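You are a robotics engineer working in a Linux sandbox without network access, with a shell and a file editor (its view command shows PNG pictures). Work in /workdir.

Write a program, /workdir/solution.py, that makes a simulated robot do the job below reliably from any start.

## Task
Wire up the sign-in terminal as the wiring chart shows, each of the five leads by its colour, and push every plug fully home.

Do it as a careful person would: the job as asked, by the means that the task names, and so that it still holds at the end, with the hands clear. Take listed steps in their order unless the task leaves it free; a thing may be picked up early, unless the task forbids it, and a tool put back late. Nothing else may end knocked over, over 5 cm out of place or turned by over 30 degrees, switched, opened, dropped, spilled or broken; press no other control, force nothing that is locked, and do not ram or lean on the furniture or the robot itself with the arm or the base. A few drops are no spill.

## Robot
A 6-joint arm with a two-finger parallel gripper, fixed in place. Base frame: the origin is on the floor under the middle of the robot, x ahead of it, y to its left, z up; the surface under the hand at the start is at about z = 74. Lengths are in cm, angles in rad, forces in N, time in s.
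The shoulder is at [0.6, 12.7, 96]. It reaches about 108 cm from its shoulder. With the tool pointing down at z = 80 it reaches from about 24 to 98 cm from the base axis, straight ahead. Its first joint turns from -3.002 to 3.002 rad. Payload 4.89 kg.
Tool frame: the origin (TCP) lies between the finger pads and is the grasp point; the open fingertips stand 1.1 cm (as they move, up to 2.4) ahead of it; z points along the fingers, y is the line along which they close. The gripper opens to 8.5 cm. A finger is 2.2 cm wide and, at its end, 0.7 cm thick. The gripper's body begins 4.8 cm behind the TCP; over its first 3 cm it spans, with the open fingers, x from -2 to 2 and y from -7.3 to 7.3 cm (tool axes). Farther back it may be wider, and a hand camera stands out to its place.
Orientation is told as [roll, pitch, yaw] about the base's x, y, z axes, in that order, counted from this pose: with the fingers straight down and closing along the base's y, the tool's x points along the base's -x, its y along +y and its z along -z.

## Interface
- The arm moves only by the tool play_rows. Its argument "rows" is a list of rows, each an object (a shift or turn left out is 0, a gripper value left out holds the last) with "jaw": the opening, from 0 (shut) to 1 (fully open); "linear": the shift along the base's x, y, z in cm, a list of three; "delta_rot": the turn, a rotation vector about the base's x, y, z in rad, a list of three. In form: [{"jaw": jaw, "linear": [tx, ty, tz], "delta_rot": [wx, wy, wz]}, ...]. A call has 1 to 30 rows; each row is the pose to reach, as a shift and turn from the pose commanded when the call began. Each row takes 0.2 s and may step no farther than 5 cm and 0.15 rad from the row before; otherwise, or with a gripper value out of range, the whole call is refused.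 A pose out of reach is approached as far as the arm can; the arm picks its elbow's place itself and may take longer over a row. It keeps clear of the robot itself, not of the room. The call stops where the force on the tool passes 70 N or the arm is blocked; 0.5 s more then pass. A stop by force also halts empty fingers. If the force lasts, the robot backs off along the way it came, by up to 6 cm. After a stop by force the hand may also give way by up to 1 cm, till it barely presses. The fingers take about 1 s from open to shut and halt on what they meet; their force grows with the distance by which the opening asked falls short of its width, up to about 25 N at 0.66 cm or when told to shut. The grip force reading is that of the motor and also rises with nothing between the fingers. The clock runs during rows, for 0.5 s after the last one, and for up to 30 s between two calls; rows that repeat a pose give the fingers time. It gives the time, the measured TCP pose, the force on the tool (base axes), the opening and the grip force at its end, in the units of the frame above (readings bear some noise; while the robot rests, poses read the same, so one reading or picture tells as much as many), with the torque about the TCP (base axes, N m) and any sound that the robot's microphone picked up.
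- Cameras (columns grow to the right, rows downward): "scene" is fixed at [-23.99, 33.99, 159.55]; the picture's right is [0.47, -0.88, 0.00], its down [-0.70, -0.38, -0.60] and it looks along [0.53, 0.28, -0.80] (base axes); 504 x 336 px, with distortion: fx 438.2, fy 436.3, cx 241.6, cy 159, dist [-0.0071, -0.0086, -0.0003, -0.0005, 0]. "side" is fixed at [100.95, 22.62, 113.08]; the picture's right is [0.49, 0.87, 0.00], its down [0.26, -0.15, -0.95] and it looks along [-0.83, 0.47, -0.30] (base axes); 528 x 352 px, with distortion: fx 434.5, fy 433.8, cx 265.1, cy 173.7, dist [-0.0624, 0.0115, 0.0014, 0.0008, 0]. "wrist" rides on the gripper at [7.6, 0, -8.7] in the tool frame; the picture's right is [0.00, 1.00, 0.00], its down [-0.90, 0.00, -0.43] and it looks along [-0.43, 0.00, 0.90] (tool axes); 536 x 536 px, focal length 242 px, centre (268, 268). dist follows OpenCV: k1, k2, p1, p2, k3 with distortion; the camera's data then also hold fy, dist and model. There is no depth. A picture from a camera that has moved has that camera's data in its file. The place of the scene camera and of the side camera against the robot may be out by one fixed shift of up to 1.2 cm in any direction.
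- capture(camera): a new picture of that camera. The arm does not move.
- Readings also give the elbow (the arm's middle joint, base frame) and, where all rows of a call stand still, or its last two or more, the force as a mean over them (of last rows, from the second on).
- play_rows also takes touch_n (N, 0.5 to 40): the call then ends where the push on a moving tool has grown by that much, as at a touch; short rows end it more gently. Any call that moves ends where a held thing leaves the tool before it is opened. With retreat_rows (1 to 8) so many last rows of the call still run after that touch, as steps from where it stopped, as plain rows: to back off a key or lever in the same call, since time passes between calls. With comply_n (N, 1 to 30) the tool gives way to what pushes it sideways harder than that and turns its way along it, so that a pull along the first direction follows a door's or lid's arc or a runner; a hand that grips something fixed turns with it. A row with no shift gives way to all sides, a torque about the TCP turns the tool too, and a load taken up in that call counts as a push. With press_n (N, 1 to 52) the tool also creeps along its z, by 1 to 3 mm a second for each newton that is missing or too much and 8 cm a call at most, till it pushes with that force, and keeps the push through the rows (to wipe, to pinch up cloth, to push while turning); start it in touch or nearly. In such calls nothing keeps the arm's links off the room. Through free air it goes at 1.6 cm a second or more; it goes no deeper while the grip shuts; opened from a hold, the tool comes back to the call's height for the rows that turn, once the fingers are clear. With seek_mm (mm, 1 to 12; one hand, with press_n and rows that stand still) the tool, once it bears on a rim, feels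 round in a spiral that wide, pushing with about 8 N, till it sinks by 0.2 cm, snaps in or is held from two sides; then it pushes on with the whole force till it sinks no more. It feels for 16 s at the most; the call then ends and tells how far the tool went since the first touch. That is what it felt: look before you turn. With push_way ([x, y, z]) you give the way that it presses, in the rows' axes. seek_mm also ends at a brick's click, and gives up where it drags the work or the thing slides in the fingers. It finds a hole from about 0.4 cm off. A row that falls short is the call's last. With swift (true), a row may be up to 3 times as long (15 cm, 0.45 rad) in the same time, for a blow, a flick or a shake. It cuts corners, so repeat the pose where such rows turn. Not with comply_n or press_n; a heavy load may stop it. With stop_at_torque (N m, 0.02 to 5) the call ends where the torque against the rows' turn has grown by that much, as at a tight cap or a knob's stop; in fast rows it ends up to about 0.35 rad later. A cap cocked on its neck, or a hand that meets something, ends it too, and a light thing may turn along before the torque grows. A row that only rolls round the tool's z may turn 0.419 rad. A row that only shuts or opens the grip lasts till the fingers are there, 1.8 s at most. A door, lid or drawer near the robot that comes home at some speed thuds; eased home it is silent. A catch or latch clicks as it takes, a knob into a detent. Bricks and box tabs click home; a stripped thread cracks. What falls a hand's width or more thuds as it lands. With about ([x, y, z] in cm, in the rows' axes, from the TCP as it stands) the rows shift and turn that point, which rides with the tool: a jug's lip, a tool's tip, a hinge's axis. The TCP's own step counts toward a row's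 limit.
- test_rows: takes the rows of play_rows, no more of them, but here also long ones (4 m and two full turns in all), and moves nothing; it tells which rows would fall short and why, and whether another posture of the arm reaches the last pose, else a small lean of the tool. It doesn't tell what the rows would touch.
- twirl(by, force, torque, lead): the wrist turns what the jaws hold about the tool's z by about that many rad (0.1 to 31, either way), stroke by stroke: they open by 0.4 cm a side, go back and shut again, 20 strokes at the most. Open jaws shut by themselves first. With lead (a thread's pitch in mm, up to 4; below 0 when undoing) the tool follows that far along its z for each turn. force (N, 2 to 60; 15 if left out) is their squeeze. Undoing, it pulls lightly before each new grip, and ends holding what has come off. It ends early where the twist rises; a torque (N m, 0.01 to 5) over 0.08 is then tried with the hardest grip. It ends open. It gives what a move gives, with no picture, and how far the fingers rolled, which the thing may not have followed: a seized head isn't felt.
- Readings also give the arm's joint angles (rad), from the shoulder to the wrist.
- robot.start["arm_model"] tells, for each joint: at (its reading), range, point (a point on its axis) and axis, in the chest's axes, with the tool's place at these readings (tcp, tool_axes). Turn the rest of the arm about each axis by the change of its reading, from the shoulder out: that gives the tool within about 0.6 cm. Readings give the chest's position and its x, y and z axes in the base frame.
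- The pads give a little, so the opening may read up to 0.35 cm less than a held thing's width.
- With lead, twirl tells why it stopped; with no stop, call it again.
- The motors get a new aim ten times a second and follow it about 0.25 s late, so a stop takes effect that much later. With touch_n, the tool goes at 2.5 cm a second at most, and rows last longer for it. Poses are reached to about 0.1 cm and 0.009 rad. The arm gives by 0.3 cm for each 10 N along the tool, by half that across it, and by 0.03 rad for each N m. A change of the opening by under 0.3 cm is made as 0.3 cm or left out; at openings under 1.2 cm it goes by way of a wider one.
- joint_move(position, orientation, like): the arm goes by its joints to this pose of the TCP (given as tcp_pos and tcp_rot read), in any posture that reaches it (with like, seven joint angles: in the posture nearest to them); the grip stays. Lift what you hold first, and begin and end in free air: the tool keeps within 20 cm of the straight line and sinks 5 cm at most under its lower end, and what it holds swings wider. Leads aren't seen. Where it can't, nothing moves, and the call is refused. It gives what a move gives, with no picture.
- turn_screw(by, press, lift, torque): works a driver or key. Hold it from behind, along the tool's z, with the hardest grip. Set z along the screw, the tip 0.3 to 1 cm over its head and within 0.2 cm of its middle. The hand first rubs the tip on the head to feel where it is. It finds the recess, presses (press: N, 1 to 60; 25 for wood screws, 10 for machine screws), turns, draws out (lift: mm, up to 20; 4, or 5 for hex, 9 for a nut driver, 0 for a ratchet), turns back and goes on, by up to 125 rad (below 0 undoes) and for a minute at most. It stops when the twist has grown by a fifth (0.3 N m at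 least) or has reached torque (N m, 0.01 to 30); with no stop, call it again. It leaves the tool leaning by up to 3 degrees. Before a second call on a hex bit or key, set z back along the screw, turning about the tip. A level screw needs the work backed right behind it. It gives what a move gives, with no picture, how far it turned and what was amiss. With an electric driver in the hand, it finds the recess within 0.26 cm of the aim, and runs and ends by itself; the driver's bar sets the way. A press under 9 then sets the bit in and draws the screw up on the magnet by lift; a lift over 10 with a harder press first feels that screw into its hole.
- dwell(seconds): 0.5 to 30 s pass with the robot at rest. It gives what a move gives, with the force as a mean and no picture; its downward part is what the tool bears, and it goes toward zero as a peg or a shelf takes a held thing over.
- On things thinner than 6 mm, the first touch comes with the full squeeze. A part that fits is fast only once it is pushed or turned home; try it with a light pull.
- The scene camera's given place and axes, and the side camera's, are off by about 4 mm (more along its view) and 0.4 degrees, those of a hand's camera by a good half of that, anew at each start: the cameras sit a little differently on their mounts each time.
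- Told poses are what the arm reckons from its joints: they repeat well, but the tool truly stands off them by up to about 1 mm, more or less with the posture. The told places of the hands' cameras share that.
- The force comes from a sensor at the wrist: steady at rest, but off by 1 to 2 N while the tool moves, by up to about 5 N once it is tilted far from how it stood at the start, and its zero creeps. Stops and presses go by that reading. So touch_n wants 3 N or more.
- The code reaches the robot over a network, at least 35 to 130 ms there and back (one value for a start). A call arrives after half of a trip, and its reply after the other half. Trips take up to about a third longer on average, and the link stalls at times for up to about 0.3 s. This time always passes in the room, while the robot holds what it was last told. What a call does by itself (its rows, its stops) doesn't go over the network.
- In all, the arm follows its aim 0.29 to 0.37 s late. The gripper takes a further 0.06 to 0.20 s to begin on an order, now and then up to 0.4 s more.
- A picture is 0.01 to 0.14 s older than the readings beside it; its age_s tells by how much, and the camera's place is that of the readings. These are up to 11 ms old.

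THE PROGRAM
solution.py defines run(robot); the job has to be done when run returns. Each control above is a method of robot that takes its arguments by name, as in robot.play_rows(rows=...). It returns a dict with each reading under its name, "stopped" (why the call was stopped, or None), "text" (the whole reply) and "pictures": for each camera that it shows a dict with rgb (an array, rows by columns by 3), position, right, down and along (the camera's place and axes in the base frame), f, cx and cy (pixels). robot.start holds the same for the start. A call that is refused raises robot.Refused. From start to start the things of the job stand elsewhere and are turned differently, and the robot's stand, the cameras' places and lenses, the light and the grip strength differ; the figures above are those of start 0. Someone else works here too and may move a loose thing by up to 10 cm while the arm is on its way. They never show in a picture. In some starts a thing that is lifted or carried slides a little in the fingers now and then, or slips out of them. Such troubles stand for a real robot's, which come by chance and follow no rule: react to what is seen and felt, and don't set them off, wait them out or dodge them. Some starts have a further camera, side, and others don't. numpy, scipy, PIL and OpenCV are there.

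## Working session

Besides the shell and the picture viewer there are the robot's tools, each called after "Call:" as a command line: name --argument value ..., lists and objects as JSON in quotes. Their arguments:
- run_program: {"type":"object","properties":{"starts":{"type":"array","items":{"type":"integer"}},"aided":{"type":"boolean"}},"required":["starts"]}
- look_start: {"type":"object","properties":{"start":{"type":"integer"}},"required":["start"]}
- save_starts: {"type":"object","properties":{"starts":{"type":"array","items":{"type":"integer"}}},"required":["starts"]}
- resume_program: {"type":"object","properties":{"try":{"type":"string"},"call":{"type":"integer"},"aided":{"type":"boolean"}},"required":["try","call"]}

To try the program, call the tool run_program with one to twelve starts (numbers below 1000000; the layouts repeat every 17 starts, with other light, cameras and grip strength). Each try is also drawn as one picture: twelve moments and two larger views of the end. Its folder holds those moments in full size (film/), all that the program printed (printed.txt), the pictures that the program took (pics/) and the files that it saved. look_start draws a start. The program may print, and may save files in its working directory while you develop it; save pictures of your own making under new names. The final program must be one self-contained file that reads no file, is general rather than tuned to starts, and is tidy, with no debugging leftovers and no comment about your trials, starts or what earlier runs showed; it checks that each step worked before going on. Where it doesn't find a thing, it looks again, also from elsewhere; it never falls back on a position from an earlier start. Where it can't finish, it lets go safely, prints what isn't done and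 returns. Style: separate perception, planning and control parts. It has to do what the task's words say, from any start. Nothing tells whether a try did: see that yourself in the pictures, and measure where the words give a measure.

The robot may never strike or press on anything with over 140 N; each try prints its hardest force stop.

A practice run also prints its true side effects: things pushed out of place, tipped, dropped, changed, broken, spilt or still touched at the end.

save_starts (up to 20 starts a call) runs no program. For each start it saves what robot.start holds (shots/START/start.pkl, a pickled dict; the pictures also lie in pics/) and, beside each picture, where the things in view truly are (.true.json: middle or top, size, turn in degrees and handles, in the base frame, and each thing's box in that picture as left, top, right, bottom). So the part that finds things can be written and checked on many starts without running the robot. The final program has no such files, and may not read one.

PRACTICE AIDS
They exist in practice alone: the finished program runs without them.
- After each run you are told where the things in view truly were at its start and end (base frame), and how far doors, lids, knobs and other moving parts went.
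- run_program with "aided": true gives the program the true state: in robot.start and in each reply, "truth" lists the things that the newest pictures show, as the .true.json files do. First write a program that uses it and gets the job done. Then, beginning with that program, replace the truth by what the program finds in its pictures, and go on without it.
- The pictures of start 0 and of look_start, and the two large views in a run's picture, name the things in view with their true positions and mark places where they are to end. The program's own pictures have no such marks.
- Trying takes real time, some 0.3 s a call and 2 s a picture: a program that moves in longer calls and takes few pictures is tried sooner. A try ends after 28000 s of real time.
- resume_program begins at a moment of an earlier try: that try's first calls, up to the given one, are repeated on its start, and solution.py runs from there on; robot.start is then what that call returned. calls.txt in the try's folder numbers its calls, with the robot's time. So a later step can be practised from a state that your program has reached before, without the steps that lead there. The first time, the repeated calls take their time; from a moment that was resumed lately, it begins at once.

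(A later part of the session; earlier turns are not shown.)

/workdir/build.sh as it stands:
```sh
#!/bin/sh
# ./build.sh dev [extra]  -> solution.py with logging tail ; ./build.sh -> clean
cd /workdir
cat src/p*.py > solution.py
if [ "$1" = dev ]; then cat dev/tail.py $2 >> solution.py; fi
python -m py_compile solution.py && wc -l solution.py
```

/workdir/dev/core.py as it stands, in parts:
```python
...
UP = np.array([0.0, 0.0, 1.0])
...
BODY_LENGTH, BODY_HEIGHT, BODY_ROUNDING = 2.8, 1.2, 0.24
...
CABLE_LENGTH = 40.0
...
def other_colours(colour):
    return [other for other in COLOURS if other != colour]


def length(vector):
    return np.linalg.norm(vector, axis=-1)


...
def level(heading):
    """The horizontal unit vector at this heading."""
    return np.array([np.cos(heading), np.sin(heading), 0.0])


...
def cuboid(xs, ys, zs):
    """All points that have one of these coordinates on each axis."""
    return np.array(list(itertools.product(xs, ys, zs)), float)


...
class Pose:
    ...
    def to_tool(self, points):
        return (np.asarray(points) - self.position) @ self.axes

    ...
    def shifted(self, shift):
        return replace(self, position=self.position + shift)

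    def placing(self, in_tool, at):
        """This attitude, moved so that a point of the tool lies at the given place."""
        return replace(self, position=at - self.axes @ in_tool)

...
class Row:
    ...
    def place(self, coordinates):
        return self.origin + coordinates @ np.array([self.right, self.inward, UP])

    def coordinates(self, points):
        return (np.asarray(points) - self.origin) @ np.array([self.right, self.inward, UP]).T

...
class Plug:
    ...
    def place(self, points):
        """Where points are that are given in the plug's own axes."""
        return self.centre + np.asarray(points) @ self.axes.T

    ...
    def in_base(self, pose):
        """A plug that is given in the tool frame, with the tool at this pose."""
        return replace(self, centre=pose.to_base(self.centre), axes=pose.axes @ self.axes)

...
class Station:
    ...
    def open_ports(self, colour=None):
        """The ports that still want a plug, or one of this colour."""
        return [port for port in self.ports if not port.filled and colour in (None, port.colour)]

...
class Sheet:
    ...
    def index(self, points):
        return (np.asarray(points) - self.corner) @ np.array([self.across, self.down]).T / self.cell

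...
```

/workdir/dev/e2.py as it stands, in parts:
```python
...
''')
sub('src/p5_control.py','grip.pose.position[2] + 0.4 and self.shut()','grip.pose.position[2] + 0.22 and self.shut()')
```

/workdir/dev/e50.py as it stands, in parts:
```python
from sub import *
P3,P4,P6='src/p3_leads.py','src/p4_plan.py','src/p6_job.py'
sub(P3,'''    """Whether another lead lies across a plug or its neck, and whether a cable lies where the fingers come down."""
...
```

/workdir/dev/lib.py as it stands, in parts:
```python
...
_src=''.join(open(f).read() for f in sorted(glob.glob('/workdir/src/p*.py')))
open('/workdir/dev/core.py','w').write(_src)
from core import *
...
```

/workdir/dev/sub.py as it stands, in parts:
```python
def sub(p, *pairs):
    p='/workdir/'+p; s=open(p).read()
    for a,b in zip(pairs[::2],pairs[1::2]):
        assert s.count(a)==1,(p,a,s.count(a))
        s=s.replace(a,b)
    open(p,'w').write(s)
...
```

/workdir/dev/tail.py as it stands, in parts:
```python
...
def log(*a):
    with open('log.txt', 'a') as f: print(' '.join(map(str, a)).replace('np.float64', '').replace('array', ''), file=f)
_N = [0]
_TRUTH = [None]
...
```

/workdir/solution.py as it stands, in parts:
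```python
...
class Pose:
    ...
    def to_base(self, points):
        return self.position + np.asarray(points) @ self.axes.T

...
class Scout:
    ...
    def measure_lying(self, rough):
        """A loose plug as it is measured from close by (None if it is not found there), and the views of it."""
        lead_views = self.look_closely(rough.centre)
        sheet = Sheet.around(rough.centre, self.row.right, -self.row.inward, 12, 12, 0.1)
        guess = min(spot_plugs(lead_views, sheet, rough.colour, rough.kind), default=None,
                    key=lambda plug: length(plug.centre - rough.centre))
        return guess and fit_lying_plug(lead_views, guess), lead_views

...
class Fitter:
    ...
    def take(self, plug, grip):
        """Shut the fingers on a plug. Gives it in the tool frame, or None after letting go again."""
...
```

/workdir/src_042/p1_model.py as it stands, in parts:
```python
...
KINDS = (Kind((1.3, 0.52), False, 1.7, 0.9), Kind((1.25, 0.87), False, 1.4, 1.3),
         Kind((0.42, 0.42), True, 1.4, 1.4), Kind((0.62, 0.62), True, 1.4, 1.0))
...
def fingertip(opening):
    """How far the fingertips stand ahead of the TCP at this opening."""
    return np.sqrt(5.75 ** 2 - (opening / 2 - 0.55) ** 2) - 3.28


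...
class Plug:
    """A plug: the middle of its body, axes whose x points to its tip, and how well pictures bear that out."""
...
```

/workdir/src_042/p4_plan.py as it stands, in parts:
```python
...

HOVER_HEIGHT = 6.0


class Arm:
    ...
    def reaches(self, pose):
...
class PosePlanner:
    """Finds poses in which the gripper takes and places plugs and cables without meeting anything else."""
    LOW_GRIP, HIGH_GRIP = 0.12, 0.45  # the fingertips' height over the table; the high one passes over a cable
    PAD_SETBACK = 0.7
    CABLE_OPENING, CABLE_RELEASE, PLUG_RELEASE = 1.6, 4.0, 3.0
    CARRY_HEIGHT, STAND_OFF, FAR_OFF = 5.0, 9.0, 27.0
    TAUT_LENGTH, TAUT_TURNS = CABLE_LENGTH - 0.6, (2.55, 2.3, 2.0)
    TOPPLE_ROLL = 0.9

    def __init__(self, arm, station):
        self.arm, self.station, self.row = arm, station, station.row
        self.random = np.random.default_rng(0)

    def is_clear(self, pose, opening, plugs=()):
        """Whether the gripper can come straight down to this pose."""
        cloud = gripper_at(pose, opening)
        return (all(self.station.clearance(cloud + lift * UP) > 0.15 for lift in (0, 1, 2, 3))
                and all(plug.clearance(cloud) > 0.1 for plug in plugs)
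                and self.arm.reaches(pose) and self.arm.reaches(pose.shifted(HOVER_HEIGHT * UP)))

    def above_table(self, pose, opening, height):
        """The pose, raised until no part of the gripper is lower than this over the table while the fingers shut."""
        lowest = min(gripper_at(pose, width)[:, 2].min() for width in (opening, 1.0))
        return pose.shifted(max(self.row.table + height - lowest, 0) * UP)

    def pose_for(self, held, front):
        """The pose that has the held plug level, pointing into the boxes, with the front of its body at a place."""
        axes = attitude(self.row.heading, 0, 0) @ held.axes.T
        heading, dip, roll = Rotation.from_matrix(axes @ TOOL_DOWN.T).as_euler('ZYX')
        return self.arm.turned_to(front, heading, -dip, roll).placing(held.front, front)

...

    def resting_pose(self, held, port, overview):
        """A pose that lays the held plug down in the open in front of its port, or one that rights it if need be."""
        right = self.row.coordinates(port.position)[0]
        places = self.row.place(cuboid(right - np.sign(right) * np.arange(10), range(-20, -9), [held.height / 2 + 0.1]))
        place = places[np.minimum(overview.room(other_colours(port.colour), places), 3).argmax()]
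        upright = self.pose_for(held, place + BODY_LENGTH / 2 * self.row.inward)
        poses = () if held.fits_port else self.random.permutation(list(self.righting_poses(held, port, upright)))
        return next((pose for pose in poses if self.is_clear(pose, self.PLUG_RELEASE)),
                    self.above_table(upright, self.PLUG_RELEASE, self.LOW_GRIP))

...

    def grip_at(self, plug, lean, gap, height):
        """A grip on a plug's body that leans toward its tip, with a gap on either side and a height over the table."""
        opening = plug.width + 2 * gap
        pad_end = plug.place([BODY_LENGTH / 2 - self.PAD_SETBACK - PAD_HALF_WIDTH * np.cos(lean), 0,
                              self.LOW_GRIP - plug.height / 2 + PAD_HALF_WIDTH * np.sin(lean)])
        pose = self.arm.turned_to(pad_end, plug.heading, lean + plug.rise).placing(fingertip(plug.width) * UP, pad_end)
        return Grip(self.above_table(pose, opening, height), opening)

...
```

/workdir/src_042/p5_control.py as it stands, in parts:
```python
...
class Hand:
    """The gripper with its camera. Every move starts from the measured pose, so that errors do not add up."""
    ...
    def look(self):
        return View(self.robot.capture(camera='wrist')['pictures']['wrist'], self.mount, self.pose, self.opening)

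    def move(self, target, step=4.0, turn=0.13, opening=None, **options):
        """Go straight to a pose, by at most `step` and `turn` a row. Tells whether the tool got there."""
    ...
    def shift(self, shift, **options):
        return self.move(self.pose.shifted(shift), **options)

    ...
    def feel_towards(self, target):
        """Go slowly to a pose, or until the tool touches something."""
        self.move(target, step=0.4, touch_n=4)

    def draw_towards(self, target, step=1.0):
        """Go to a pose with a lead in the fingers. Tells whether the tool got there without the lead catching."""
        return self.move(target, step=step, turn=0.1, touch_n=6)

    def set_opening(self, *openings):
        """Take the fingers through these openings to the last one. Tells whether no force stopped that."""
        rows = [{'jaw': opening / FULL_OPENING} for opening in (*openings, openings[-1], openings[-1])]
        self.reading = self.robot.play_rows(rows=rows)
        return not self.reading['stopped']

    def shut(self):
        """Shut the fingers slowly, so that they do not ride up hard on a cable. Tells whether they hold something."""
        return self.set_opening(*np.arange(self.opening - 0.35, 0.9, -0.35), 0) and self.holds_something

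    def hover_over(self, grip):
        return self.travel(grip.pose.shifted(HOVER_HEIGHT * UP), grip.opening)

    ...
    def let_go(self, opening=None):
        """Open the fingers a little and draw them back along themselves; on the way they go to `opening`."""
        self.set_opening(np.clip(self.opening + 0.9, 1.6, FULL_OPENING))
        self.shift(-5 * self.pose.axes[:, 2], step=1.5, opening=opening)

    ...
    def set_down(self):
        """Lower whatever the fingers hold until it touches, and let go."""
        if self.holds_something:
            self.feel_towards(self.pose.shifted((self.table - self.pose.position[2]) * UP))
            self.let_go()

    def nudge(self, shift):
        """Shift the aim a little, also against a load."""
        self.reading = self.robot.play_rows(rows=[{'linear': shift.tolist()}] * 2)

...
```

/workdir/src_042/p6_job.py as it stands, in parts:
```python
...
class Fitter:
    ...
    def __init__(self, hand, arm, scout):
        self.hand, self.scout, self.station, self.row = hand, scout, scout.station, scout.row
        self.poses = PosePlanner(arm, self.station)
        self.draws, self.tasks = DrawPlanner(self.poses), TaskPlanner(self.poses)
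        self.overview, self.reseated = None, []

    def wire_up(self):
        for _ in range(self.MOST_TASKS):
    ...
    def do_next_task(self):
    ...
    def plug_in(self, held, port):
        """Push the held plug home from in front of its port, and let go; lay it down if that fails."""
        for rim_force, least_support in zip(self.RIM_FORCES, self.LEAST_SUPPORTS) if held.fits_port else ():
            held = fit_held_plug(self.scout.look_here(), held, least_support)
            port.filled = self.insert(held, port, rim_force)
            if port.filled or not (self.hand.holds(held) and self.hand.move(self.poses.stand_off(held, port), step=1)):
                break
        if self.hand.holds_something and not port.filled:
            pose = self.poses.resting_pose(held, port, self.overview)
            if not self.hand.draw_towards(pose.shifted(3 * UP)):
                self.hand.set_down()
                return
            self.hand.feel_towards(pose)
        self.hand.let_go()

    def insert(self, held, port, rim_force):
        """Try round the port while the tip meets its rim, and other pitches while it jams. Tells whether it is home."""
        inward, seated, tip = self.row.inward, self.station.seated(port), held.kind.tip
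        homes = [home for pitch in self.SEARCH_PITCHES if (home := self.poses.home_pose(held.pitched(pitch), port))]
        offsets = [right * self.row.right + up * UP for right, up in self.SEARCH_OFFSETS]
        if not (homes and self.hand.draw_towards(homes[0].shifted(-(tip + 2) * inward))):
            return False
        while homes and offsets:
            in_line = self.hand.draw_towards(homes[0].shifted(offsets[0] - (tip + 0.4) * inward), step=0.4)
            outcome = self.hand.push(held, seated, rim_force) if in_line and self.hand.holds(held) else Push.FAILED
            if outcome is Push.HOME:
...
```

Call:
resume_program --try "042_start179" --call 469 --aided true

```text
start 179: the program ran to its end; ended at 911 s after 75 calls; force stops 0; side effects: none; picture: runs/045_start179/film.png
truly, at the start (base frame, cm): blue lead middle [31.5, 58.3, 74.2]; blue plug middle [53.5, 54.9, 74.6], turned -99.0 degrees; blue plug middle [9.6, 61.6, 74.6], turned 81.0 degrees; red lead middle [36.3, 47.3, 74.2]; red plug middle [14.3, 49.9, 74.6], turned 83.0 degrees; red plug middle [58.3, 44.7, 74.6], turned -97.0 degrees; green lead middle [39.9, 61.0, 74.5]; green plug middle [61.8, 64.1, 74.6], turned -87.0 degrees; green plug middle [18.2, 60.9, 74.8], turned 76.0 degrees; yellow lead middle [57.0, 49.0, 74.2]; yellow plug middle [34.6, 50.1, 74.6], turned 87.0 degrees; yellow plug middle [79.3, 47.9, 74.6], turned -93.0 degrees; black lead middle [47.3, 59.8, 74.2]; black plug middle [69.2, 56.5, 74.6], turned -99.0 degrees; black plug middle [25.8, 64.6, 74.6], turned 76.0 degrees
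truly, at the end (base frame, cm): blue lead middle [27.6, 50.1, 74.5]; blue plug middle [48.9, 54.5, 74.6], turned -79.0 degrees; blue plug middle [9.6, 55.0, 74.7], turned 25.0 degrees; red lead middle [36.4, 47.2, 74.2]; red plug middle [14.4, 49.9, 74.6], turned 84.0 degrees; red plug middle [58.3, 44.4, 74.6], turned -98.0 degrees; green lead middle [55.1, 55.0, 75.2]; green plug middle [64.3, 65.8, 77.0], turned 0.0 degrees; green plug middle [46.0, 65.8, 77.0], turned 0.0 degrees; yellow lead middle [77.0, 47.9, 74.9]; yellow plug middle [69.2, 45.5, 74.7], turned -176.0 degrees; yellow plug middle [72.8, 65.7, 77.0], turned 0.0 degrees; black lead middle [68.4, 55.7, 75.4]; black plug middle [81.3, 65.5, 77.0], turned 0.0 degrees; black plug middle [55.7, 65.5, 77.0], turned 1.0 degrees
```

```bash
cd /workdir; d=$(ls -d runs/04[5-9]_start179 | tail -1); cat $d/log.txt | cut -c1-220
```

```text
held v0 [{'centre': [69.8, 46.2, 79.6], 'yaw': -40.0, 'tilt': 90, 'foot_top_z': [78.9, 80.4]}] [0.4, -0.7, -0.2] 1.2
down v1 [{'centre': [69.7, 46.1, 74.7], 'yaw': -175.0, 'tilt': 90, 'foot_top_z': [74.0, 75.4]}] [0.5, -0.8, 0.6] 2.08
  close yellow [ 23.7 -21.    0.7] h106 r-3 roll-3 s0.93 err [-0.32  0.07 -0.07] h-169 tilt 90 z[74.0, 75.4] cov/beside [0, 0]
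measured [69.71 45.92 74.64] 105.89412812691128 False 0.9263157894736842
  grasp True lean-0.04 roll0.00 open2.6 dz0.06 w 1.2 38.0
  pick x-0.42 z2.63 lean-0.3 s0.93
held True 1.2
raised 0.18221188983608272 True
raised 0.36415026304393905 False
   move short t848 v5 [72.53 46.38 76.84] 1.85 at [71.23 45.95 77.27] 1.85  ['out of reach, approached as far as the arm can: row 2 (row 2: joint 3 at its end (1 is at the shoulder); short by 0.6 cm and 0.14 rad)'] [1.1,
  rolled v5 [{'centre': [69.9, 46.0, 74.9], 'yaw': 15.0, 'tilt': 90, 'foot_top_z': [74.0, 75.8]}] [1.1, -1.1, 0.2] 1.2
  opened v6 [{'centre': [69.6, 45.8, 74.7], 'yaw': -174.0, 'tilt': 90, 'foot_top_z': [74.0, 75.4]}] [1.0, -1.2, 0.6] 1.8
   move short t852 v7 [72.19 46.22 77.27] 1.85 at [71.38 45.94 77.15] 1.85  ['out of reach, approached as far as the arm can: row 3 (row 3: joint 3 at its end (1 is at the shoulder); short by 0.4 cm and 0.0 rad)'] [0.2, 
  moved 1 v7 [{'centre': [69.6, 45.8, 74.7], 'yaw': -174.0, 'tilt': 90, 'foot_top_z': [74.0, 75.4]}] [0.2, -0.9, 0.4] 1.8
   move short t853 v8 [73.3  46.48 77.15] 1.85 at [71.57 45.91 77.16] 1.85  ['out of reach, approached as far as the arm can: row 2 (row 2: joint 3 at its end (1 is at the shoulder); short by 0.4 cm and 0.0 rad)'] [0.7, 
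  moved 3 v8 [{'centre': [69.6, 45.8, 74.7], 'yaw': -174.0, 'tilt': 90, 'foot_top_z': [74.0, 75.4]}] [0.7, -1.0, -0.1] 1.8
   move short t855 v9 [71.57 45.91 82.16] 1.85 at [71.33 45.82 80.92] 1.85  ['out of reach, approached as far as the arm can: row 4 (row 4: joint 3 at its end (1 is at the shoulder); short by 1.3 cm and 0.0 rad)'] [0.8, 
AFTER sign1 g0.90 theta0.90 v9 [{'centre': [69.6, 45.8, 74.7], 'yaw': -174.0, 'tilt': 90, 'foot_top_z': [74.0, 75.4]}] [0.8, -0.6, -0.4] 1.8
   move short t856 v10 [71.33 45.82 85.41] 1.85 at [71.23 45.71 83.12] 1.85  ['out of reach, approached as far as the arm can: row 2 (row 2: joint 3 at its end (1 is at the shoulder); short by 2.3 cm and 0.0 rad)'] [0.6,
  close yellow [ 23.6 -21.3   0.7] h108 r-6 roll-1 s0.90 err [-0.29  0.06 -0.12] h-168 tilt 90 z[74.0, 75.4] cov/beside [0, 0]
measured [69.62 45.65 74.61] 107.61967097993069 False 0.8984771573604061
  grasp True lean-0.10 roll0.00 open2.6 dz-0.02 w 1.2 40.0
  pick x-0.46 z2.62 lean0.3 s0.90
held True 1.2
raised 0.15101108107432992 True
raised 0.4000932127605239 True
  rolled v13 [{'centre': [68.9, 45.5, 75.2], 'yaw': -160.0, 'tilt': 88, 'foot_top_z': [74.2, 76.2]}] [-2.1, 0.5, 1.8] 1.2
  opened v14 [{'centre': [69.1, 45.6, 74.7], 'yaw': -176.0, 'tilt': 90, 'foot_top_z': [74.0, 75.4]}] [-2.0, 0.1, 2.0] 1.8
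  moved 1 v15 [{'centre': [69.1, 45.6, 74.7], 'yaw': -176.0, 'tilt': 90, 'foot_top_z': [74.0, 75.4]}] [-1.8, 0.4, 1.7] 1.8
  moved 3 v16 [{'centre': [69.1, 45.6, 74.7], 'yaw': -176.0, 'tilt': 90, 'foot_top_z': [74.0, 75.4]}] [-2.0, 0.3, 1.8] 1.8
AFTER sign-1 g0.90 theta0.90 v17 [{'centre': [69.1, 45.6, 74.7], 'yaw': -176.0, 'tilt': 90, 'foot_top_z': [74.0, 75.4]}] [-2.3, -0.1, 1.5] 1.8
  close yellow [ 23.1 -21.5   0.7] h106 r-2 roll-5 s0.94 err [-0.3   0.06 -0.1 ] h-168 tilt 90 z[74.0, 75.4] cov/beside [0, 0]
measured [69.12 45.45 74.61] 106.16865257074457 False 0.9381443298969072
  grasp True lean-0.04 roll0.00 open2.6 dz0.07 w 1.2 37.7
  pick x-0.42 z2.68 lean-0.1 s0.94
held True 1.2
raised 0.1456811708196284 False
raised 0.508154757303501 False
   move short t904 v21 [72.26 45.99 76.77] 1.85 at [70.86 45.65 77.26] 1.85  ['out of reach, approached as far as the arm can: row 1 (row 1: joint 3 at its end (1 is at the shoulder); short by 0.3 cm and 0.087 rad)'] [0.
  rolled v21 [{'centre': [69.5, 45.7, 74.9], 'yaw': 15.0, 'tilt': 90, 'foot_top_z': [74.0, 75.8]}] [0.6, -1.0, 0.5] 1.2
  opened v22 [{'centre': [69.2, 45.5, 74.7], 'yaw': -176.0, 'tilt': 90, 'foot_top_z': [74.0, 75.4]}] [0.5, -1.1, 0.4] 1.8
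   move short t907 v23 [71.82 45.93 77.28] 1.85 at [71.07 45.53 77.25] 1.85  ['out of reach, approached as far as the arm can: row 3 (row 3: joint 3 at its end (1 is at the shoulder); short by 0.4 cm and 0.0 rad)'] [1.2,
  moved 1 v23 [{'centre': [69.2, 45.5, 74.7], 'yaw': -176.0, 'tilt': 90, 'foot_top_z': [74.0, 75.4]}] [1.2, -1.2, 0.0] 1.8
   move short t908 v24 [72.99 46.09 77.25] 1.85 at [71.24 45.55 77.29] 1.85  ['out of reach, approached as far as the arm can: row 2 (row 2: joint 3 at its end (1 is at the shoulder); short by 0.4 cm and 0.0 rad)'] [0.6,
  moved 3 v24 [{'centre': [69.2, 45.5, 74.7], 'yaw': -176.0, 'tilt': 90, 'foot_top_z': [74.0, 75.4]}] [0.6, -1.4, -0.1] 1.8
   move short t910 v25 [71.24 45.55 82.29] 1.85 at [71.02 45.46 81.  ] 1.85  ['out of reach, approached as far as the arm can: row 4 (row 4: joint 3 at its end (1 is at the shoulder); short by 1.3 cm and 0.0 rad)'] [0.5,
AFTER sign1 g0.90 theta1.00 v25 [{'centre': [69.2, 45.5, 74.7], 'yaw': -176.0, 'tilt': 90, 'foot_top_z': [74.0, 75.4]}] [0.5, -1.1, -0.6] 1.8
   move short t911 v26 [71.02 45.46 85.41] 1.85 at [70.91 45.36 83.16] 1.85  ['out of reach, approached as far as the arm can: row 2 (row 2: joint 3 at its end (1 is at the shoulder); short by 2.2 cm and 0.0 rad)'] [0.5,
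END
```

```bash
cd /workdir; cat > /tmp/ed.py <<'EOF'
import sys; sys.path.insert(0,'/workdir/dev')
from sub import sub
s=open('/workdir/src/p4_plan.py').read()
a=s.index('    def resting_pose(self'); b=s.index('    def grip_at(self')
new='''    def resting_poses(self, held, port, overview):
        """Poses that lay the held plug down in front of its port, those with the most room round it first."""
        right = self.row.coordinates(port.position)[0]
        places = self.row.place(cuboid(right - np.sign(right) * np.arange(0, 20, 2), range(-24, -9, 2),
                                       [held.height / 2 + 0.1]))
        room = np.minimum(overview.room(other_colours(port.colour), places), 3)
        costs = 0.03 * length(places - port.position + 20 * self.row.inward) - room
        return [self.above_table(self.pose_for(held, place + BODY_LENGTH / 2 * self.row.inward), self.PLUG_RELEASE,
                                 self.LOW_GRIP) for place in places[np.argsort(costs)]]

    def tipping(self, plug, side):
        """How a plug on its side is tipped to its right (1) or left (-1) over its lower edge; or None.

        Gives a grip on its upper part, the pose to open the fingers at, and the pose that lets the plug sink flat."""
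        grip = self.grip_at(plug, 0, 0.4, self.SHALLOW_GRIP)
        edge = plug.place([0, -side * plug.width / 2, -plug.height / 2])
        tipped = replace(grip.pose, roll=side * self.TIPPING_ROLL).placing(grip.pose.to_tool(edge), edge)
        tipped = self.above_table(tipped, grip.opening, 0.05)
        away = tipped.shifted(-3 * side * level(plug.heading + np.pi / 2))
        return (grip, tipped, away) if self.is_clear(away, grip.opening) and self.arm.reaches(tipped) else None

'''
s=s[:a]+new+s[b:]
open('/workdir/src/p4_plan.py','w').write(s)
sub('src/p4_plan.py','''    TAUT_LENGTH, TAUT_TURNS = CABLE_LENGTH - 0.6, (2.55, 2.3, 2.0)
    TOPPLE_ROLL = 0.9
''','''    SHALLOW_GRIP, TIPPING_ROLL = 0.9, 0.9
''','''        self.arm, self.station, self.row = arm, station, station.row
        self.random = np.random.default_rng(0)
''','''        self.arm, self.station, self.row = arm, station, station.row
''')
sub('src/p6_job.py','''        if self.hand.holds_something and not port.filled:
            pose = self.poses.resting_pose(held, port, self.overview)
            if not self.hand.draw_towards(pose.shifted(3 * UP)):
                self.hand.set_down()
                return
            self.hand.feel_towards(pose)
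        self.hand.let_go()
''','''        if self.hand.holds_something and not port.filled:
            self.lay_down(held, port)
        else:
            self.hand.let_go()

    def lay_down(self, held, port):
        """Lay the held plug down in the open. One on its side is tipped over, to the other side each time."""
        side = None if held.fits_port else next(self.tipping_sides)
        poses = self.poses.resting_poses(held, port, self.overview)
        pose = next((pose for pose in poses if not side or self.poses.tipping(held.in_base(pose), side)), poses[0])
        if not self.hand.draw_towards(pose.shifted(3 * UP)):
            self.hand.set_down()
            return
        self.hand.feel_towards(pose)
        if plan := side and self.poses.tipping(held.in_base(pose), side):
            self.hand.tip_over(*plan)
        self.hand.let_go()
''','''        self.overview, self.reseated = None, []
''','''        self.overview, self.reseated = None, []
        self.tipping_sides = itertools.cycle((1, -1))
''')
sub('src/p5_control.py','''    def nudge(self, shift):''','''    def tip_over(self, grip, tipped, away):
        """Take the plug that lies between the fingers by its upper part, tip it and leave it to sink flat."""
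        self.set_opening(grip.opening)
        if self.move(grip.pose, step=0.4) and self.shut() and self.shift(0.3 * UP) and self.draw_towards(tipped, 0.5):
            self.set_opening(self.opening + 0.55)
            self.draw_towards(away, step=0.3)
            self.shift(2 * UP)

    def nudge(self, shift):''')
EOF
python /tmp/ed.py; grep -n "resting_pose" dev/tail.py
cat > dev/exp1.py <<'EOF'

def _yellow(hand, tag):
    hand.look()
    ts = [t for t in _TRUTH[0] or [] if t['name'] == 'yellow plug' and t['centre'][2] < 76.5 or t['name'] == 'yellow plug' and t['centre'][1] < 62]
    log(tag, 'v%d' % (_N[0] - 1), [{k: v for k, v in t.items() if k not in ('name', 'box', 'size')} for t in ts], hand.reading['wrist_force'], hand.opening, round(hand.pose.roll, 2))
    return ts and ts[0]
_tip = Hand.tip_over
def _tip_over(self, grip, tipped, away):
    log('TIP', tipped.roll, grip.pose.position)
    self.set_opening(grip.opening)
    if self.move(grip.pose, step=0.4) and self.shut() and self.shift(0.3 * UP) and self.draw_towards(tipped, 0.5):
        _yellow(self, '   tipped')
        self.set_opening(self.opening + 0.55)
        _yellow(self, '   opened')
        self.draw_towards(away, step=0.3)
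        self.shift(2 * UP)
    _yellow(self, '   after')
Hand.tip_over = _tip_over
def _experiment(f):
    hand = f.hand
    hand.feel_towards(hand.pose.shifted(-5 * UP)); hand.let_go()
    for p in f.station.ports: p.filled = p.name != 'NET'
    for _ in range(3):
        if f.station.open_ports(): f.do_next_task()
EOF
cd dev; cat extra_base.py exp1.py > extra.py; cd ..
```

```text
92:_wrap(PosePlanner, 'resting_pose', lambda r, *a: log('  lay_down roll', r.roll, _JOB[0].row.coordinates(r.position).round(1), round(r.heading, 2)))
```

```bash
cd /workdir; sed -i "92s/.*/_wrap(PosePlanner, 'resting_poses', lambda r, *a: log('  lay_down', _JOB[0].row.coordinates(r[0].position).round(1)))/" dev/tail.py; ./build.sh dev dev/extra.py; python -c "import ast;ast.parse(open('solution.py').read())"
```

```text
2012 solution.py
```

Call:
resume_program --try "042_start179" --call 469 --aided true

```text
start 179: the program ran to its end; ended at 1004 s after 97 calls; force stops 0; side effects: none; picture: runs/046_start179/film.png
truly, at the start (base frame, cm): blue lead middle [31.5, 58.3, 74.2]; blue plug middle [53.5, 54.9, 74.6], turned -99.0 degrees; blue plug middle [9.6, 61.6, 74.6], turned 81.0 degrees; red lead middle [36.3, 47.3, 74.2]; red plug middle [14.3, 49.9, 74.6], turned 83.0 degrees; red plug middle [58.3, 44.7, 74.6], turned -97.0 degrees; green lead middle [39.9, 61.0, 74.5]; green plug middle [61.8, 64.1, 74.6], turned -87.0 degrees; green plug middle [18.2, 60.9, 74.8], turned 76.0 degrees; yellow lead middle [57.0, 49.0, 74.2]; yellow plug middle [34.6, 50.1, 74.6], turned 87.0 degrees; yellow plug middle [79.3, 47.9, 74.6], turned -93.0 degrees; black lead middle [47.3, 59.8, 74.2]; black plug middle [69.2, 56.5, 74.6], turned -99.0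 degrees; black plug middle [25.8, 64.6, 74.6], turned 76.0 degrees
truly, at the end (base frame, cm): blue lead middle [27.6, 50.1, 74.5]; blue plug middle [48.9, 54.5, 74.6], turned -79.0 degrees; blue plug middle [9.6, 55.0, 74.7], turned 25.0 degrees; red lead middle [36.4, 47.3, 74.2]; red plug middle [14.4, 49.9, 74.6], turned 83.0 degrees; red plug middle [58.4, 44.6, 74.6], turned -100.0 degrees; green lead middle [55.1, 55.0, 75.2]; green plug middle [64.3, 65.8, 77.0], turned 0.0 degrees; green plug middle [46.0, 65.8, 77.0], turned 0.0 degrees; yellow lead middle [66.5, 46.7, 74.9]; yellow plug middle [50.8, 42.0, 74.7], turned -175.0 degrees; yellow plug middle [72.8, 65.7, 77.0], turned 0.0 degrees; black lead middle [68.4, 55.7, 75.4]; black plug middle [81.3, 65.5, 77.0], turned 0.0 degrees; black plug middle [55.7, 65.5, 77.0], turned 1.0 degrees; wiring chart middle [50.3, 87.4, 88.7], turned 2.0 degrees
```

```bash
cd /workdir; d=$(ls -d runs/04[5-9]_start179 | tail -1); cat $d/log.txt | cut -c1-220
```

```text
TASK t835 v2 NET connect yellow [ 23.7 -20.9   0.6] h106 r-1 roll-3 s1.00 seen 1 of 1 setbacks 0
  close yellow [ 23.7 -21.    0.7] h106 r-3 roll-4 s0.95 err [-0.3   0.05 -0.14] h-170 tilt 90 z[74.0, 75.4] cov/beside [0, 0]
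  last [ 0.07 -0.01  0.  ] s0.71
  grasp True lean0.28 roll0.00 open2.6 dz0.05 w 1.2 39.4
  pick x-0.34 z2.40 lean18.9 s0.95
  held t856 v7 x-0.30 z2.41 lean18.6 s1.00 fit1.00 err [-0.34  0.01 -0.09] h165 tilt 90 z[78.9, 80.3] rise -2 y0.03 roll-1 w 1.2
  lay_down [  2.8 -25.1   3. ]
TIP 0.9 [48.78 42.52 77.28]
   tipped v7 [{'centre': [49.5, 43.9, 75.2], 'yaw': 0.0, 'tilt': 90, 'foot_top_z': [74.3, 76.1]}] [0.9, -2.3, 1.3] 1.2 0.9
   opened v8 [{'centre': [48.6, 43.3, 74.7], 'yaw': 16.0, 'tilt': 90, 'foot_top_z': [74.0, 75.4]}] [1.1, -2.4, 1.4] 1.8 0.9
   after v9 [{'centre': [48.6, 43.3, 74.7], 'yaw': 16.0, 'tilt': 90, 'foot_top_z': [74.0, 75.4]}] [1.1, -2.4, 1.0] 1.8 0.9
TASK t903 v12 NET connect yellow [  2.5 -23.8   0.9] h124 r0 roll-5 s0.98 seen 1 of 1 setbacks 1
  close yellow [  2.6 -23.8   0.8] h124 r-1 roll5 s0.98 err [ 0.02  0.08 -0.04] h18 tilt 90 z[74.0, 75.4] cov/beside [0, 0]
  last [ 0.    0.08 -0.  ] s0.55
  grasp True lean0.31 roll0.00 open2.6 dz0.01 w 1.2 40.3
  pick x-0.37 z2.37 lean19.1 s0.98
  held t924 v17 x-0.27 z2.44 lean21.2 s0.95 fit0.95 err [-0.04  0.07 -0.03] h-2 tilt 90 z[79.0, 80.4] rise -4 y0.10 roll-0 w 1.2
  lay_down [ -1.1 -25.1   3. ]
TIP -0.9 [44.78 42.51 77.28]
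   tipped v17 [{'centre': [44.1, 43.6, 75.3], 'yaw': -180.0, 'tilt': 90, 'foot_top_z': [74.4, 76.2]}] [-1.8, 0.4, 1.7] 1.2 -0.9
   opened v18 [{'centre': [44.4, 43.9, 74.7], 'yaw': -164.0, 'tilt': 90, 'foot_top_z': [74.0, 75.4]}] [-2.1, 0.0, 1.6] 1.8 -0.9
   after v19 [{'centre': [44.4, 43.9, 74.7], 'yaw': -164.0, 'tilt': 90, 'foot_top_z': [74.0, 75.4]}] [-2.4, 1.0, 1.0] 1.8 -0.9
TASK t968 v22 NET DRAW yellow [ -1.6 -23.2   0.7] h115 r0 roll-8 s1.00 seen 1 of 1 setbacks 2
  drawplan 28 end [ -1.6 -23.2   0.7] (([  1.2, -26.4,   2.5]), (2.97), ([  7.3, -29.9,   2.5]), (3.21))
  drawplan 25 end [ -1.6 -23.2   0.7] (([  8.4, -25.5,   2.5]), (3.32), ([ 15.2, -27.4,   2.5]), (3.3))
  grasp True lean0.00 roll-0.00 open1.6 dz0.06 w 0.25 39.9
END
```

```bash
cd /workdir; cat > /tmp/ed.py <<'EOF'
import sys; sys.path.insert(0,'/workdir/dev')
from sub import sub
s=open('/workdir/src/p4_plan.py').read()
a=s.index('    def tipping(self'); b=s.index('    def grip_at(self')
new='''    def tipping(self, plug, side):
        """How a plug on its side is tipped to its right (1) or left (-1) over its lower edge; or None.

        Gives a grip on its upper part, the pose that stands it on that edge, and the pose in which the lower finger
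        has made way and the upper one holds it down flat."""
        grip = self.grip_at(plug, 0, 0.4, self.SHALLOW_GRIP)
        edge = plug.place([0, -side * plug.width / 2, -plug.height / 2])
        on_edge = replace(grip.pose, roll=side * self.TIPPING_ROLL).placing(grip.pose.to_tool(edge), edge)
        opening = plug.width + TIPPING_PLAY
        flat_top = edge + plug.width * UP - side * plug.height / 2 * level(plug.heading + np.pi / 2)
        flat = replace(grip.pose, roll=side * self.PRESSING_ROLL)
        flat = flat.placing(np.array([0, side * opening / 2, fingertip(opening)]), flat_top + 0.05 * UP)
        return (grip, on_edge, flat) if self.is_clear(on_edge.shifted(0.5 * UP), opening) else None

'''
s=s[:a]+new+s[b:]
open('/workdir/src/p4_plan.py','w').write(s)
sub('src/p4_plan.py','''    SHALLOW_GRIP, TIPPING_ROLL = 0.9, 0.9
''','''    SHALLOW_GRIP, TIPPING_ROLL, PRESSING_ROLL = 0.95, 0.85, 0.45
''','''HOVER_HEIGHT = 6.0
''','''HOVER_HEIGHT = 6.0
TIPPING_PLAY = 0.35  # how much the fingers open round a plug that they tip over
''')
s=open('/workdir/src/p5_control.py').read()
a=s.index('    def tip_over(self'); b=s.index('    def nudge(self')
new='''    def tip_over(self, grip, on_edge, flat):
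        """Take the plug that lies between the fingers by its upper part, stand it on its edge and press it flat."""
        self.set_opening(grip.opening)
        if (self.move(grip.pose, step=0.4) and self.shut() and self.shift(0.5 * UP)
                and self.draw_towards(on_edge.shifted(0.5 * UP))):
            self.feel_towards(on_edge)
            self.set_opening(self.opening + TIPPING_PLAY)
            self.move(flat, step=0.15, turn=0.04, touch_n=12)
            self.shift(2 * UP, step=0.3)

'''
s=s[:a]+new+s[b:]
open('/workdir/src/p5_control.py','w').write(s)
EOF
python /tmp/ed.py; grep -n "^TOOL_DOWN" src/p1_model.py
cat > dev/exp1.py <<'EOF'

def _yellow(hand, tag):
    hand.look()
    ts = [t for t in _TRUTH[0] or [] if t['name'] == 'yellow plug' and t['centre'][2] < 76.5 or t['name'] == 'yellow plug' and t['centre'][1] < 62]
    log(tag, 'v%d' % (_N[0] - 1), [{k: v for k, v in t.items() if k not in ('name', 'box', 'size')} for t in ts], hand.reading['wrist_force'], hand.opening, round(hand.pose.roll, 2))
    return ts and ts[0]
def _tip_over(self, grip, on_edge, flat):
    log('TIP', on_edge.roll, grip.pose.position, on_edge.position, flat.position)
    self.set_opening(grip.opening)
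    if (self.move(grip.pose, step=0.4) and self.shut() and self.shift(0.5 * UP) and self.draw_towards(on_edge.shifted(0.5 * UP))):
        self.feel_towards(on_edge)
        _yellow(self, '   tipped %s' % self.pose.position)
        self.set_opening(self.opening + TIPPING_PLAY)
        _yellow(self, '   opened')
        self.move(flat, step=0.15, turn=0.04, touch_n=12)
        _yellow(self, '   flat %s' % self.pose.position)
        self.shift(2 * UP, step=0.3)
    _yellow(self, '   after')
Hand.tip_over = _tip_over
def _experiment(f):
    hand = f.hand
    port, = [p for p in f.station.ports if p.name == 'NET']
    class O:
        def room(self, colours, places): return np.full(len(places), 3.0) - 3 * (places[:, 0] > 53) - 3 * (places[:, 1] > 46)
    f.overview = O()
    hand.feel_towards(hand.pose.shifted(-5 * UP)); hand.let_go()
    for _ in range(2):
        t = _yellow(hand, 'down')
        plug, _v = f.scout.measure_lying(Plug('yellow', KINDS[1], np.array(t['centre']), np.eye(3)))
        grip = f.poses.grip_at(plug, 0.33, 0.6, 0.12)
        hand.hover_over(grip); held = f.take(plug, grip)
        hand.shift(4 * UP)
        if held.fits_port: log('FLAT'); break
        f.lay_down(held, port)
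EOF
cd dev; cat extra_base.py exp1.py > extra.py; cd ..; ./build.sh dev dev/extra.py; python -c "import ast;ast.parse(open('solution.py').read())"
```

```text
7:TOOL_DOWN = np.diag([-1.0, 1.0, -1.0])
2028 solution.py
```

Call:
resume_program --try "042_start179" --call 469 --aided true

```text
start 179: the program ran to its end; ended at 927 s after 68 calls; force stops 0; side effects: none; picture: runs/047_start179/film.png
truly, at the start (base frame, cm): blue lead middle [31.5, 58.3, 74.2]; blue plug middle [53.5, 54.9, 74.6], turned -99.0 degrees; blue plug middle [9.6, 61.6, 74.6], turned 81.0 degrees; red lead middle [36.3, 47.3, 74.2]; red plug middle [14.3, 49.9, 74.6], turned 83.0 degrees; red plug middle [58.3, 44.7, 74.6], turned -97.0 degrees; green lead middle [39.9, 61.0, 74.5]; green plug middle [61.8, 64.1, 74.6], turned -87.0 degrees; green plug middle [18.2, 60.9, 74.8], turned 76.0 degrees; yellow lead middle [57.0, 49.0, 74.2]; yellow plug middle [34.6, 50.1, 74.6], turned 87.0 degrees; yellow plug middle [79.3, 47.9, 74.6], turned -93.0 degrees; black lead middle [47.3, 59.8, 74.2]; black plug middle [69.2, 56.5, 74.6], turned -99.0 degrees; black plug middle [25.8, 64.6, 74.6], turned 76.0 degrees
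truly, at the end (base frame, cm): blue lead middle [27.8, 50.0, 74.3]; blue plug middle [49.0, 54.5, 74.6], turned -78.0 degrees; blue plug middle [9.6, 54.9, 74.6], turned 29.0 degrees; red lead middle [37.9, 47.6, 74.2]; red plug middle [15.9, 49.7, 74.6], turned 83.0 degrees; red plug middle [59.7, 44.9, 74.6], turned -103.0 degrees; green lead middle [55.2, 55.0, 75.2]; green plug middle [64.3, 65.8, 77.0], turned 0.0 degrees; green plug middle [46.0, 65.8, 77.0], turned 0.0 degrees; yellow lead middle [65.2, 47.4, 74.8]; yellow plug middle [49.7, 45.3, 74.8], turned -88.0 degrees; yellow plug middle [72.8, 65.7, 77.0], turned 0.0 degrees; black lead middle [68.4, 55.7, 75.4]; black plug middle [81.3, 65.5, 77.0], turned 0.0 degrees; black plug middle [55.7, 65.5, 77.0], turned 1.0 degrees; wiring chart middle [50.3, 87.4, 88.7], turned 2.0 degrees
```

```bash
cd /workdir; d=$(ls -d runs/04[5-9]_start179 | tail -1); cat $d/log.txt | cut -c1-250
```

```text
down v0 [{'centre': [69.7, 46.1, 74.7], 'yaw': -174.0, 'tilt': 90, 'foot_top_z': [74.0, 75.4]}] [0.8, -1.1, 0.7] 2.08 0.0
  close yellow [ 23.7 -21.1   0.8] h106 r-2 roll1 s1.00 SIDE err [-0.35  0.07 -0.01] h-170 tilt 90 z[74.0, 75.4] cov/beside [0, 0]
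  grasp True lean0.30 roll0.00 open2.4 dz-0.01 w 1.2 39.9
  pick x-0.33 z2.34 lean18.9 s1.00
  lay_down [  4.8 -23.1   2.9]
TIP 0.85 [50.78 44.52 77.33] [53.48 44.53 76.66] [53.85 44.93 77.15]
   tipped [53.48 44.52 76.8 ] v4 [{'centre': [51.8, 45.2, 75.3], 'yaw': -7.0, 'tilt': 94, 'foot_top_z': [74.2, 76.3]}] [0.5, -2.2, 4.7] 1.2 0.85
   opened v5 [{'centre': [51.7, 45.2, 75.4], 'yaw': 22.0, 'tilt': 81, 'foot_top_z': [74.1, 76.7]}] [0.9, -2.2, 4.7] 1.6 0.85
   flat [53.8  44.96 77.09] v6 [{'centre': [52.9, 45.3, 75.2], 'yaw': 6.0, 'tilt': 90, 'foot_top_z': [74.4, 76.1]}] [0.1, -1.6, 1.3] 1.55 0.45
   after v7 [{'centre': [52.5, 45.1, 74.9], 'yaw': -110.0, 'tilt': 97, 'foot_top_z': [73.9, 76.0]}] [0.6, -1.3, 0.0] 1.6 0.45
down v8 [{'centre': [52.5, 45.1, 74.9], 'yaw': -110.0, 'tilt': 97, 'foot_top_z': [73.9, 76.0]}] [1.2, -1.4, -0.3] 2.48 0.45
  close yellow [  6.4 -22.    1. ] h103 r8 roll7 s0.89 err [-0.27  0.01  0.02] h123 tilt 97 z[73.9, 76.0] cov/beside [0, 1]
  grasp True lean0.48 roll0.00 open2.6 dz-0.05 w 1.2 39.3
  pick x-0.40 z2.31 lean18.9 s0.89
  lay_down [  4.8 -23.1   2.9]
TIP -0.85 [50.78 44.52 77.33] [48.08 44.51 76.66] [47.71 44.91 77.15]
   tipped [48.09 44.53 76.68] v12 [{'centre': [50.0, 45.0, 75.0], 'yaw': -174.0, 'tilt': 93, 'foot_top_z': [74.0, 76.1]}] [-2.0, 0.4, 1.7] 1.2 -0.85
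   opened v13 [{'centre': [50.2, 45.1, 74.8], 'yaw': -97.0, 'tilt': 95, 'foot_top_z': [73.9, 75.8]}] [-2.2, 0.2, 1.5] 1.6 -0.85
   flat [47.71 44.89 77.21] v14 [{'centre': [49.8, 45.2, 74.8], 'yaw': -65.0, 'tilt': 94, 'foot_top_z': [73.9, 75.6]}] [-0.8, 0.0, 1.4] 1.6 -0.46
   after v15 [{'centre': [49.7, 45.3, 74.8], 'yaw': -88.0, 'tilt': 94, 'foot_top_z': [73.9, 75.7]}] [-0.9, 0.4, 0.7] 1.6 -0.46
END
```

```bash
cd /workdir; ls runs/047_start179/pics | head -40; python - <<'EOF'
import glob, cv2, numpy as np
fs=sorted(glob.glob('/workdir/runs/047_start179/pics/*wrist.png'))
print(len(fs))
ims=[cv2.imread(f) for f in fs]
n=len(fs)-16
sel=[4,5,6,7,12,13,14,15]
t=[cv2.resize(ims[i+n][250:450,168:368],(400,400),interpolation=cv2.INTER_CUBIC) for i in sel]
cv2.imwrite('/workdir/v/o.png',np.vstack([np.hstack(t[:4]),np.hstack(t[4:])]))
EOF
```

```text
519_wrist.json
519_wrist.png
523_wrist.json
523_wrist.png
526_wrist.json
526_wrist.png
528_wrist.json
528_wrist.png
530_wrist.json
530_wrist.png
547_wrist.json
547_wrist.png
549_wrist.json
549_wrist.png
551_wrist.json
551_wrist.png
553_wrist.json
553_wrist.png
556_wrist.json
556_wrist.png
559_wrist.json
559_wrist.png
561_wrist.json
561_wrist.png
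563_wrist.json
563_wrist.png
579_wrist.json
579_wrist.png
581_wrist.json
581_wrist.png
583_wrist.json
583_wrist.png
585_wrist.json
585_wrist.png
17
```

View /workdir/v/o.png

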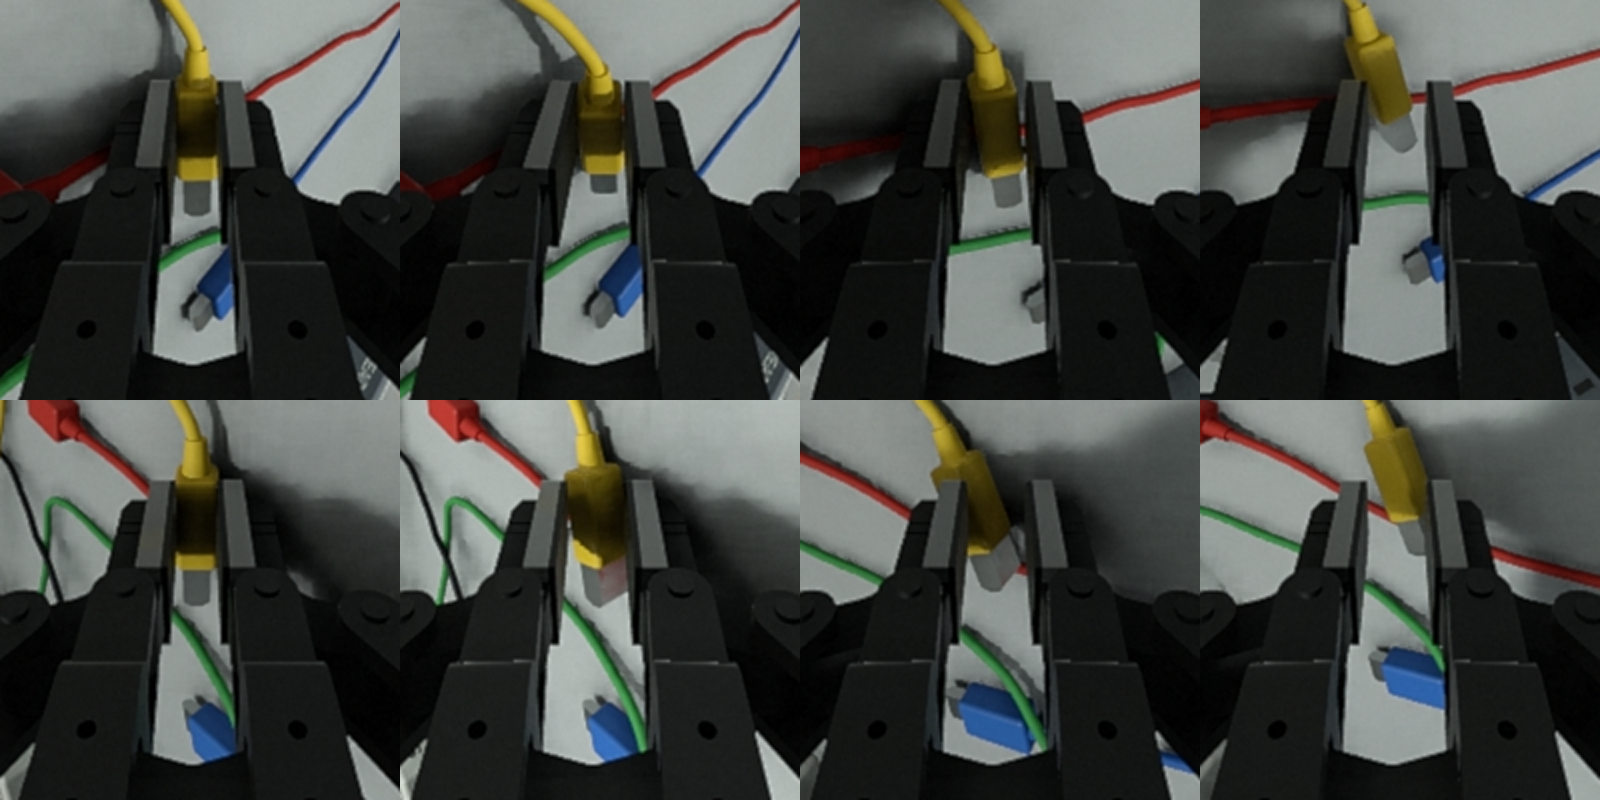

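```bash
cd /workdir; python - <<'EOF'
s=open('dev/exp1.py').read()
s=s.replace('''    if (self.move(grip.pose, step=0.4) and self.shut() and self.shift(0.5 * UP) and self.draw_towards(on_edge.shifted(0.5 * UP))):
''','''    arm = _F[0].poses.arm
    tip = np.array([0, 0, 2.7]); place = grip.pose.to_base(tip)
    overs = [replace(grip.pose, roll=np.sign(on_edge.roll) * r).placing(tip, place + h * UP) for r, h in ((1.9, 16), (1.75, 14), (1.6, 11), (1.45, 9), (1.3, 8), (1.15, 7))]
    over = next(o for o in overs if arm.reaches(o))
    log('over', over.roll, [bool(arm.reaches(o)) for o in overs])
    if (self.move(grip.pose, step=0.4) and self.shut() and self.shift(5 * UP) and self.move(on_edge.shifted(8 * UP)) and self.move(over, step=2)):
        _yellow(self, '   over')
        self.move(on_edge.shifted(8 * UP), step=2); self.move(on_edge.shifted(0.5 * UP), step=2)
''')
s=s.replace("def _experiment(f):\n","_F=[None]\ndef _experiment(f):\n    _F[0]=f\n").replace("places[:, 1] > 46","places[:, 1] > 43.5").replace("or t['name'] == 'yellow plug' and t['centre'][1] < 62","or t['name'] == 'yellow plug' and t['centre'][1] < 62")
s=s.replace("        _yellow(self, '   tipped %s' % self.pose.position)\n","")
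open('dev/exp1.py','w').write(s)
EOF
cd dev; cat extra_base.py exp1.py > extra.py; cd ..; ./build.sh dev dev/extra.py; python -c "import ast;ast.parse(open('solution.py').read())"
```

```text
2036 solution.py
```

Call:
resume_program --try "042_start179" --call 469 --aided true

```text
start 179: the program ran to its end; ended at 931 s after 64 calls; force stops 0; side effects: none; picture: runs/048_start179/film.png
truly, at the start (base frame, cm): blue lead middle [31.5, 58.3, 74.2]; blue plug middle [53.5, 54.9, 74.6], turned -99.0 degrees; blue plug middle [9.6, 61.6, 74.6], turned 81.0 degrees; red lead middle [36.3, 47.3, 74.2]; red plug middle [14.3, 49.9, 74.6], turned 83.0 degrees; red plug middle [58.3, 44.7, 74.6], turned -97.0 degrees; green lead middle [39.9, 61.0, 74.5]; green plug middle [61.8, 64.1, 74.6], turned -87.0 degrees; green plug middle [18.2, 60.9, 74.8], turned 76.0 degrees; yellow lead middle [57.0, 49.0, 74.2]; yellow plug middle [34.6, 50.1, 74.6], turned 87.0 degrees; yellow plug middle [79.3, 47.9, 74.6], turned -93.0 degrees; black lead middle [47.3, 59.8, 74.2]; black plug middle [69.2, 56.5, 74.6], turned -99.0 degrees; black plug middle [25.8, 64.6, 74.6], turned 76.0 degrees
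truly, at the end (base frame, cm): blue lead middle [27.6, 50.1, 74.5]; blue plug middle [48.9, 54.5, 74.6], turned -78.0 degrees; blue plug middle [9.6, 55.0, 74.7], turned 26.0 degrees; red lead middle [36.5, 47.4, 74.2]; red plug middle [14.5, 49.9, 74.6], turned 83.0 degrees; red plug middle [58.4, 44.5, 74.6], turned -103.0 degrees; green lead middle [55.1, 55.0, 75.2]; green plug middle [64.3, 65.8, 77.0], turned 0.0 degrees; green plug middle [46.0, 65.8, 77.0], turned 0.0 degrees; yellow lead middle [66.3, 46.5, 74.9]; yellow plug middle [52.0, 42.8, 74.9], turned -166.0 degrees; yellow plug middle [72.8, 65.7, 77.0], turned 0.0 degrees; black lead middle [68.4, 55.7, 75.4]; black plug middle [81.3, 65.5, 77.0], turned 0.0 degrees; black plug middle [55.7, 65.5, 77.0], turned 1.0 degrees; wiring chart middle [50.3, 87.4, 88.7], turned 2.0 degrees
```

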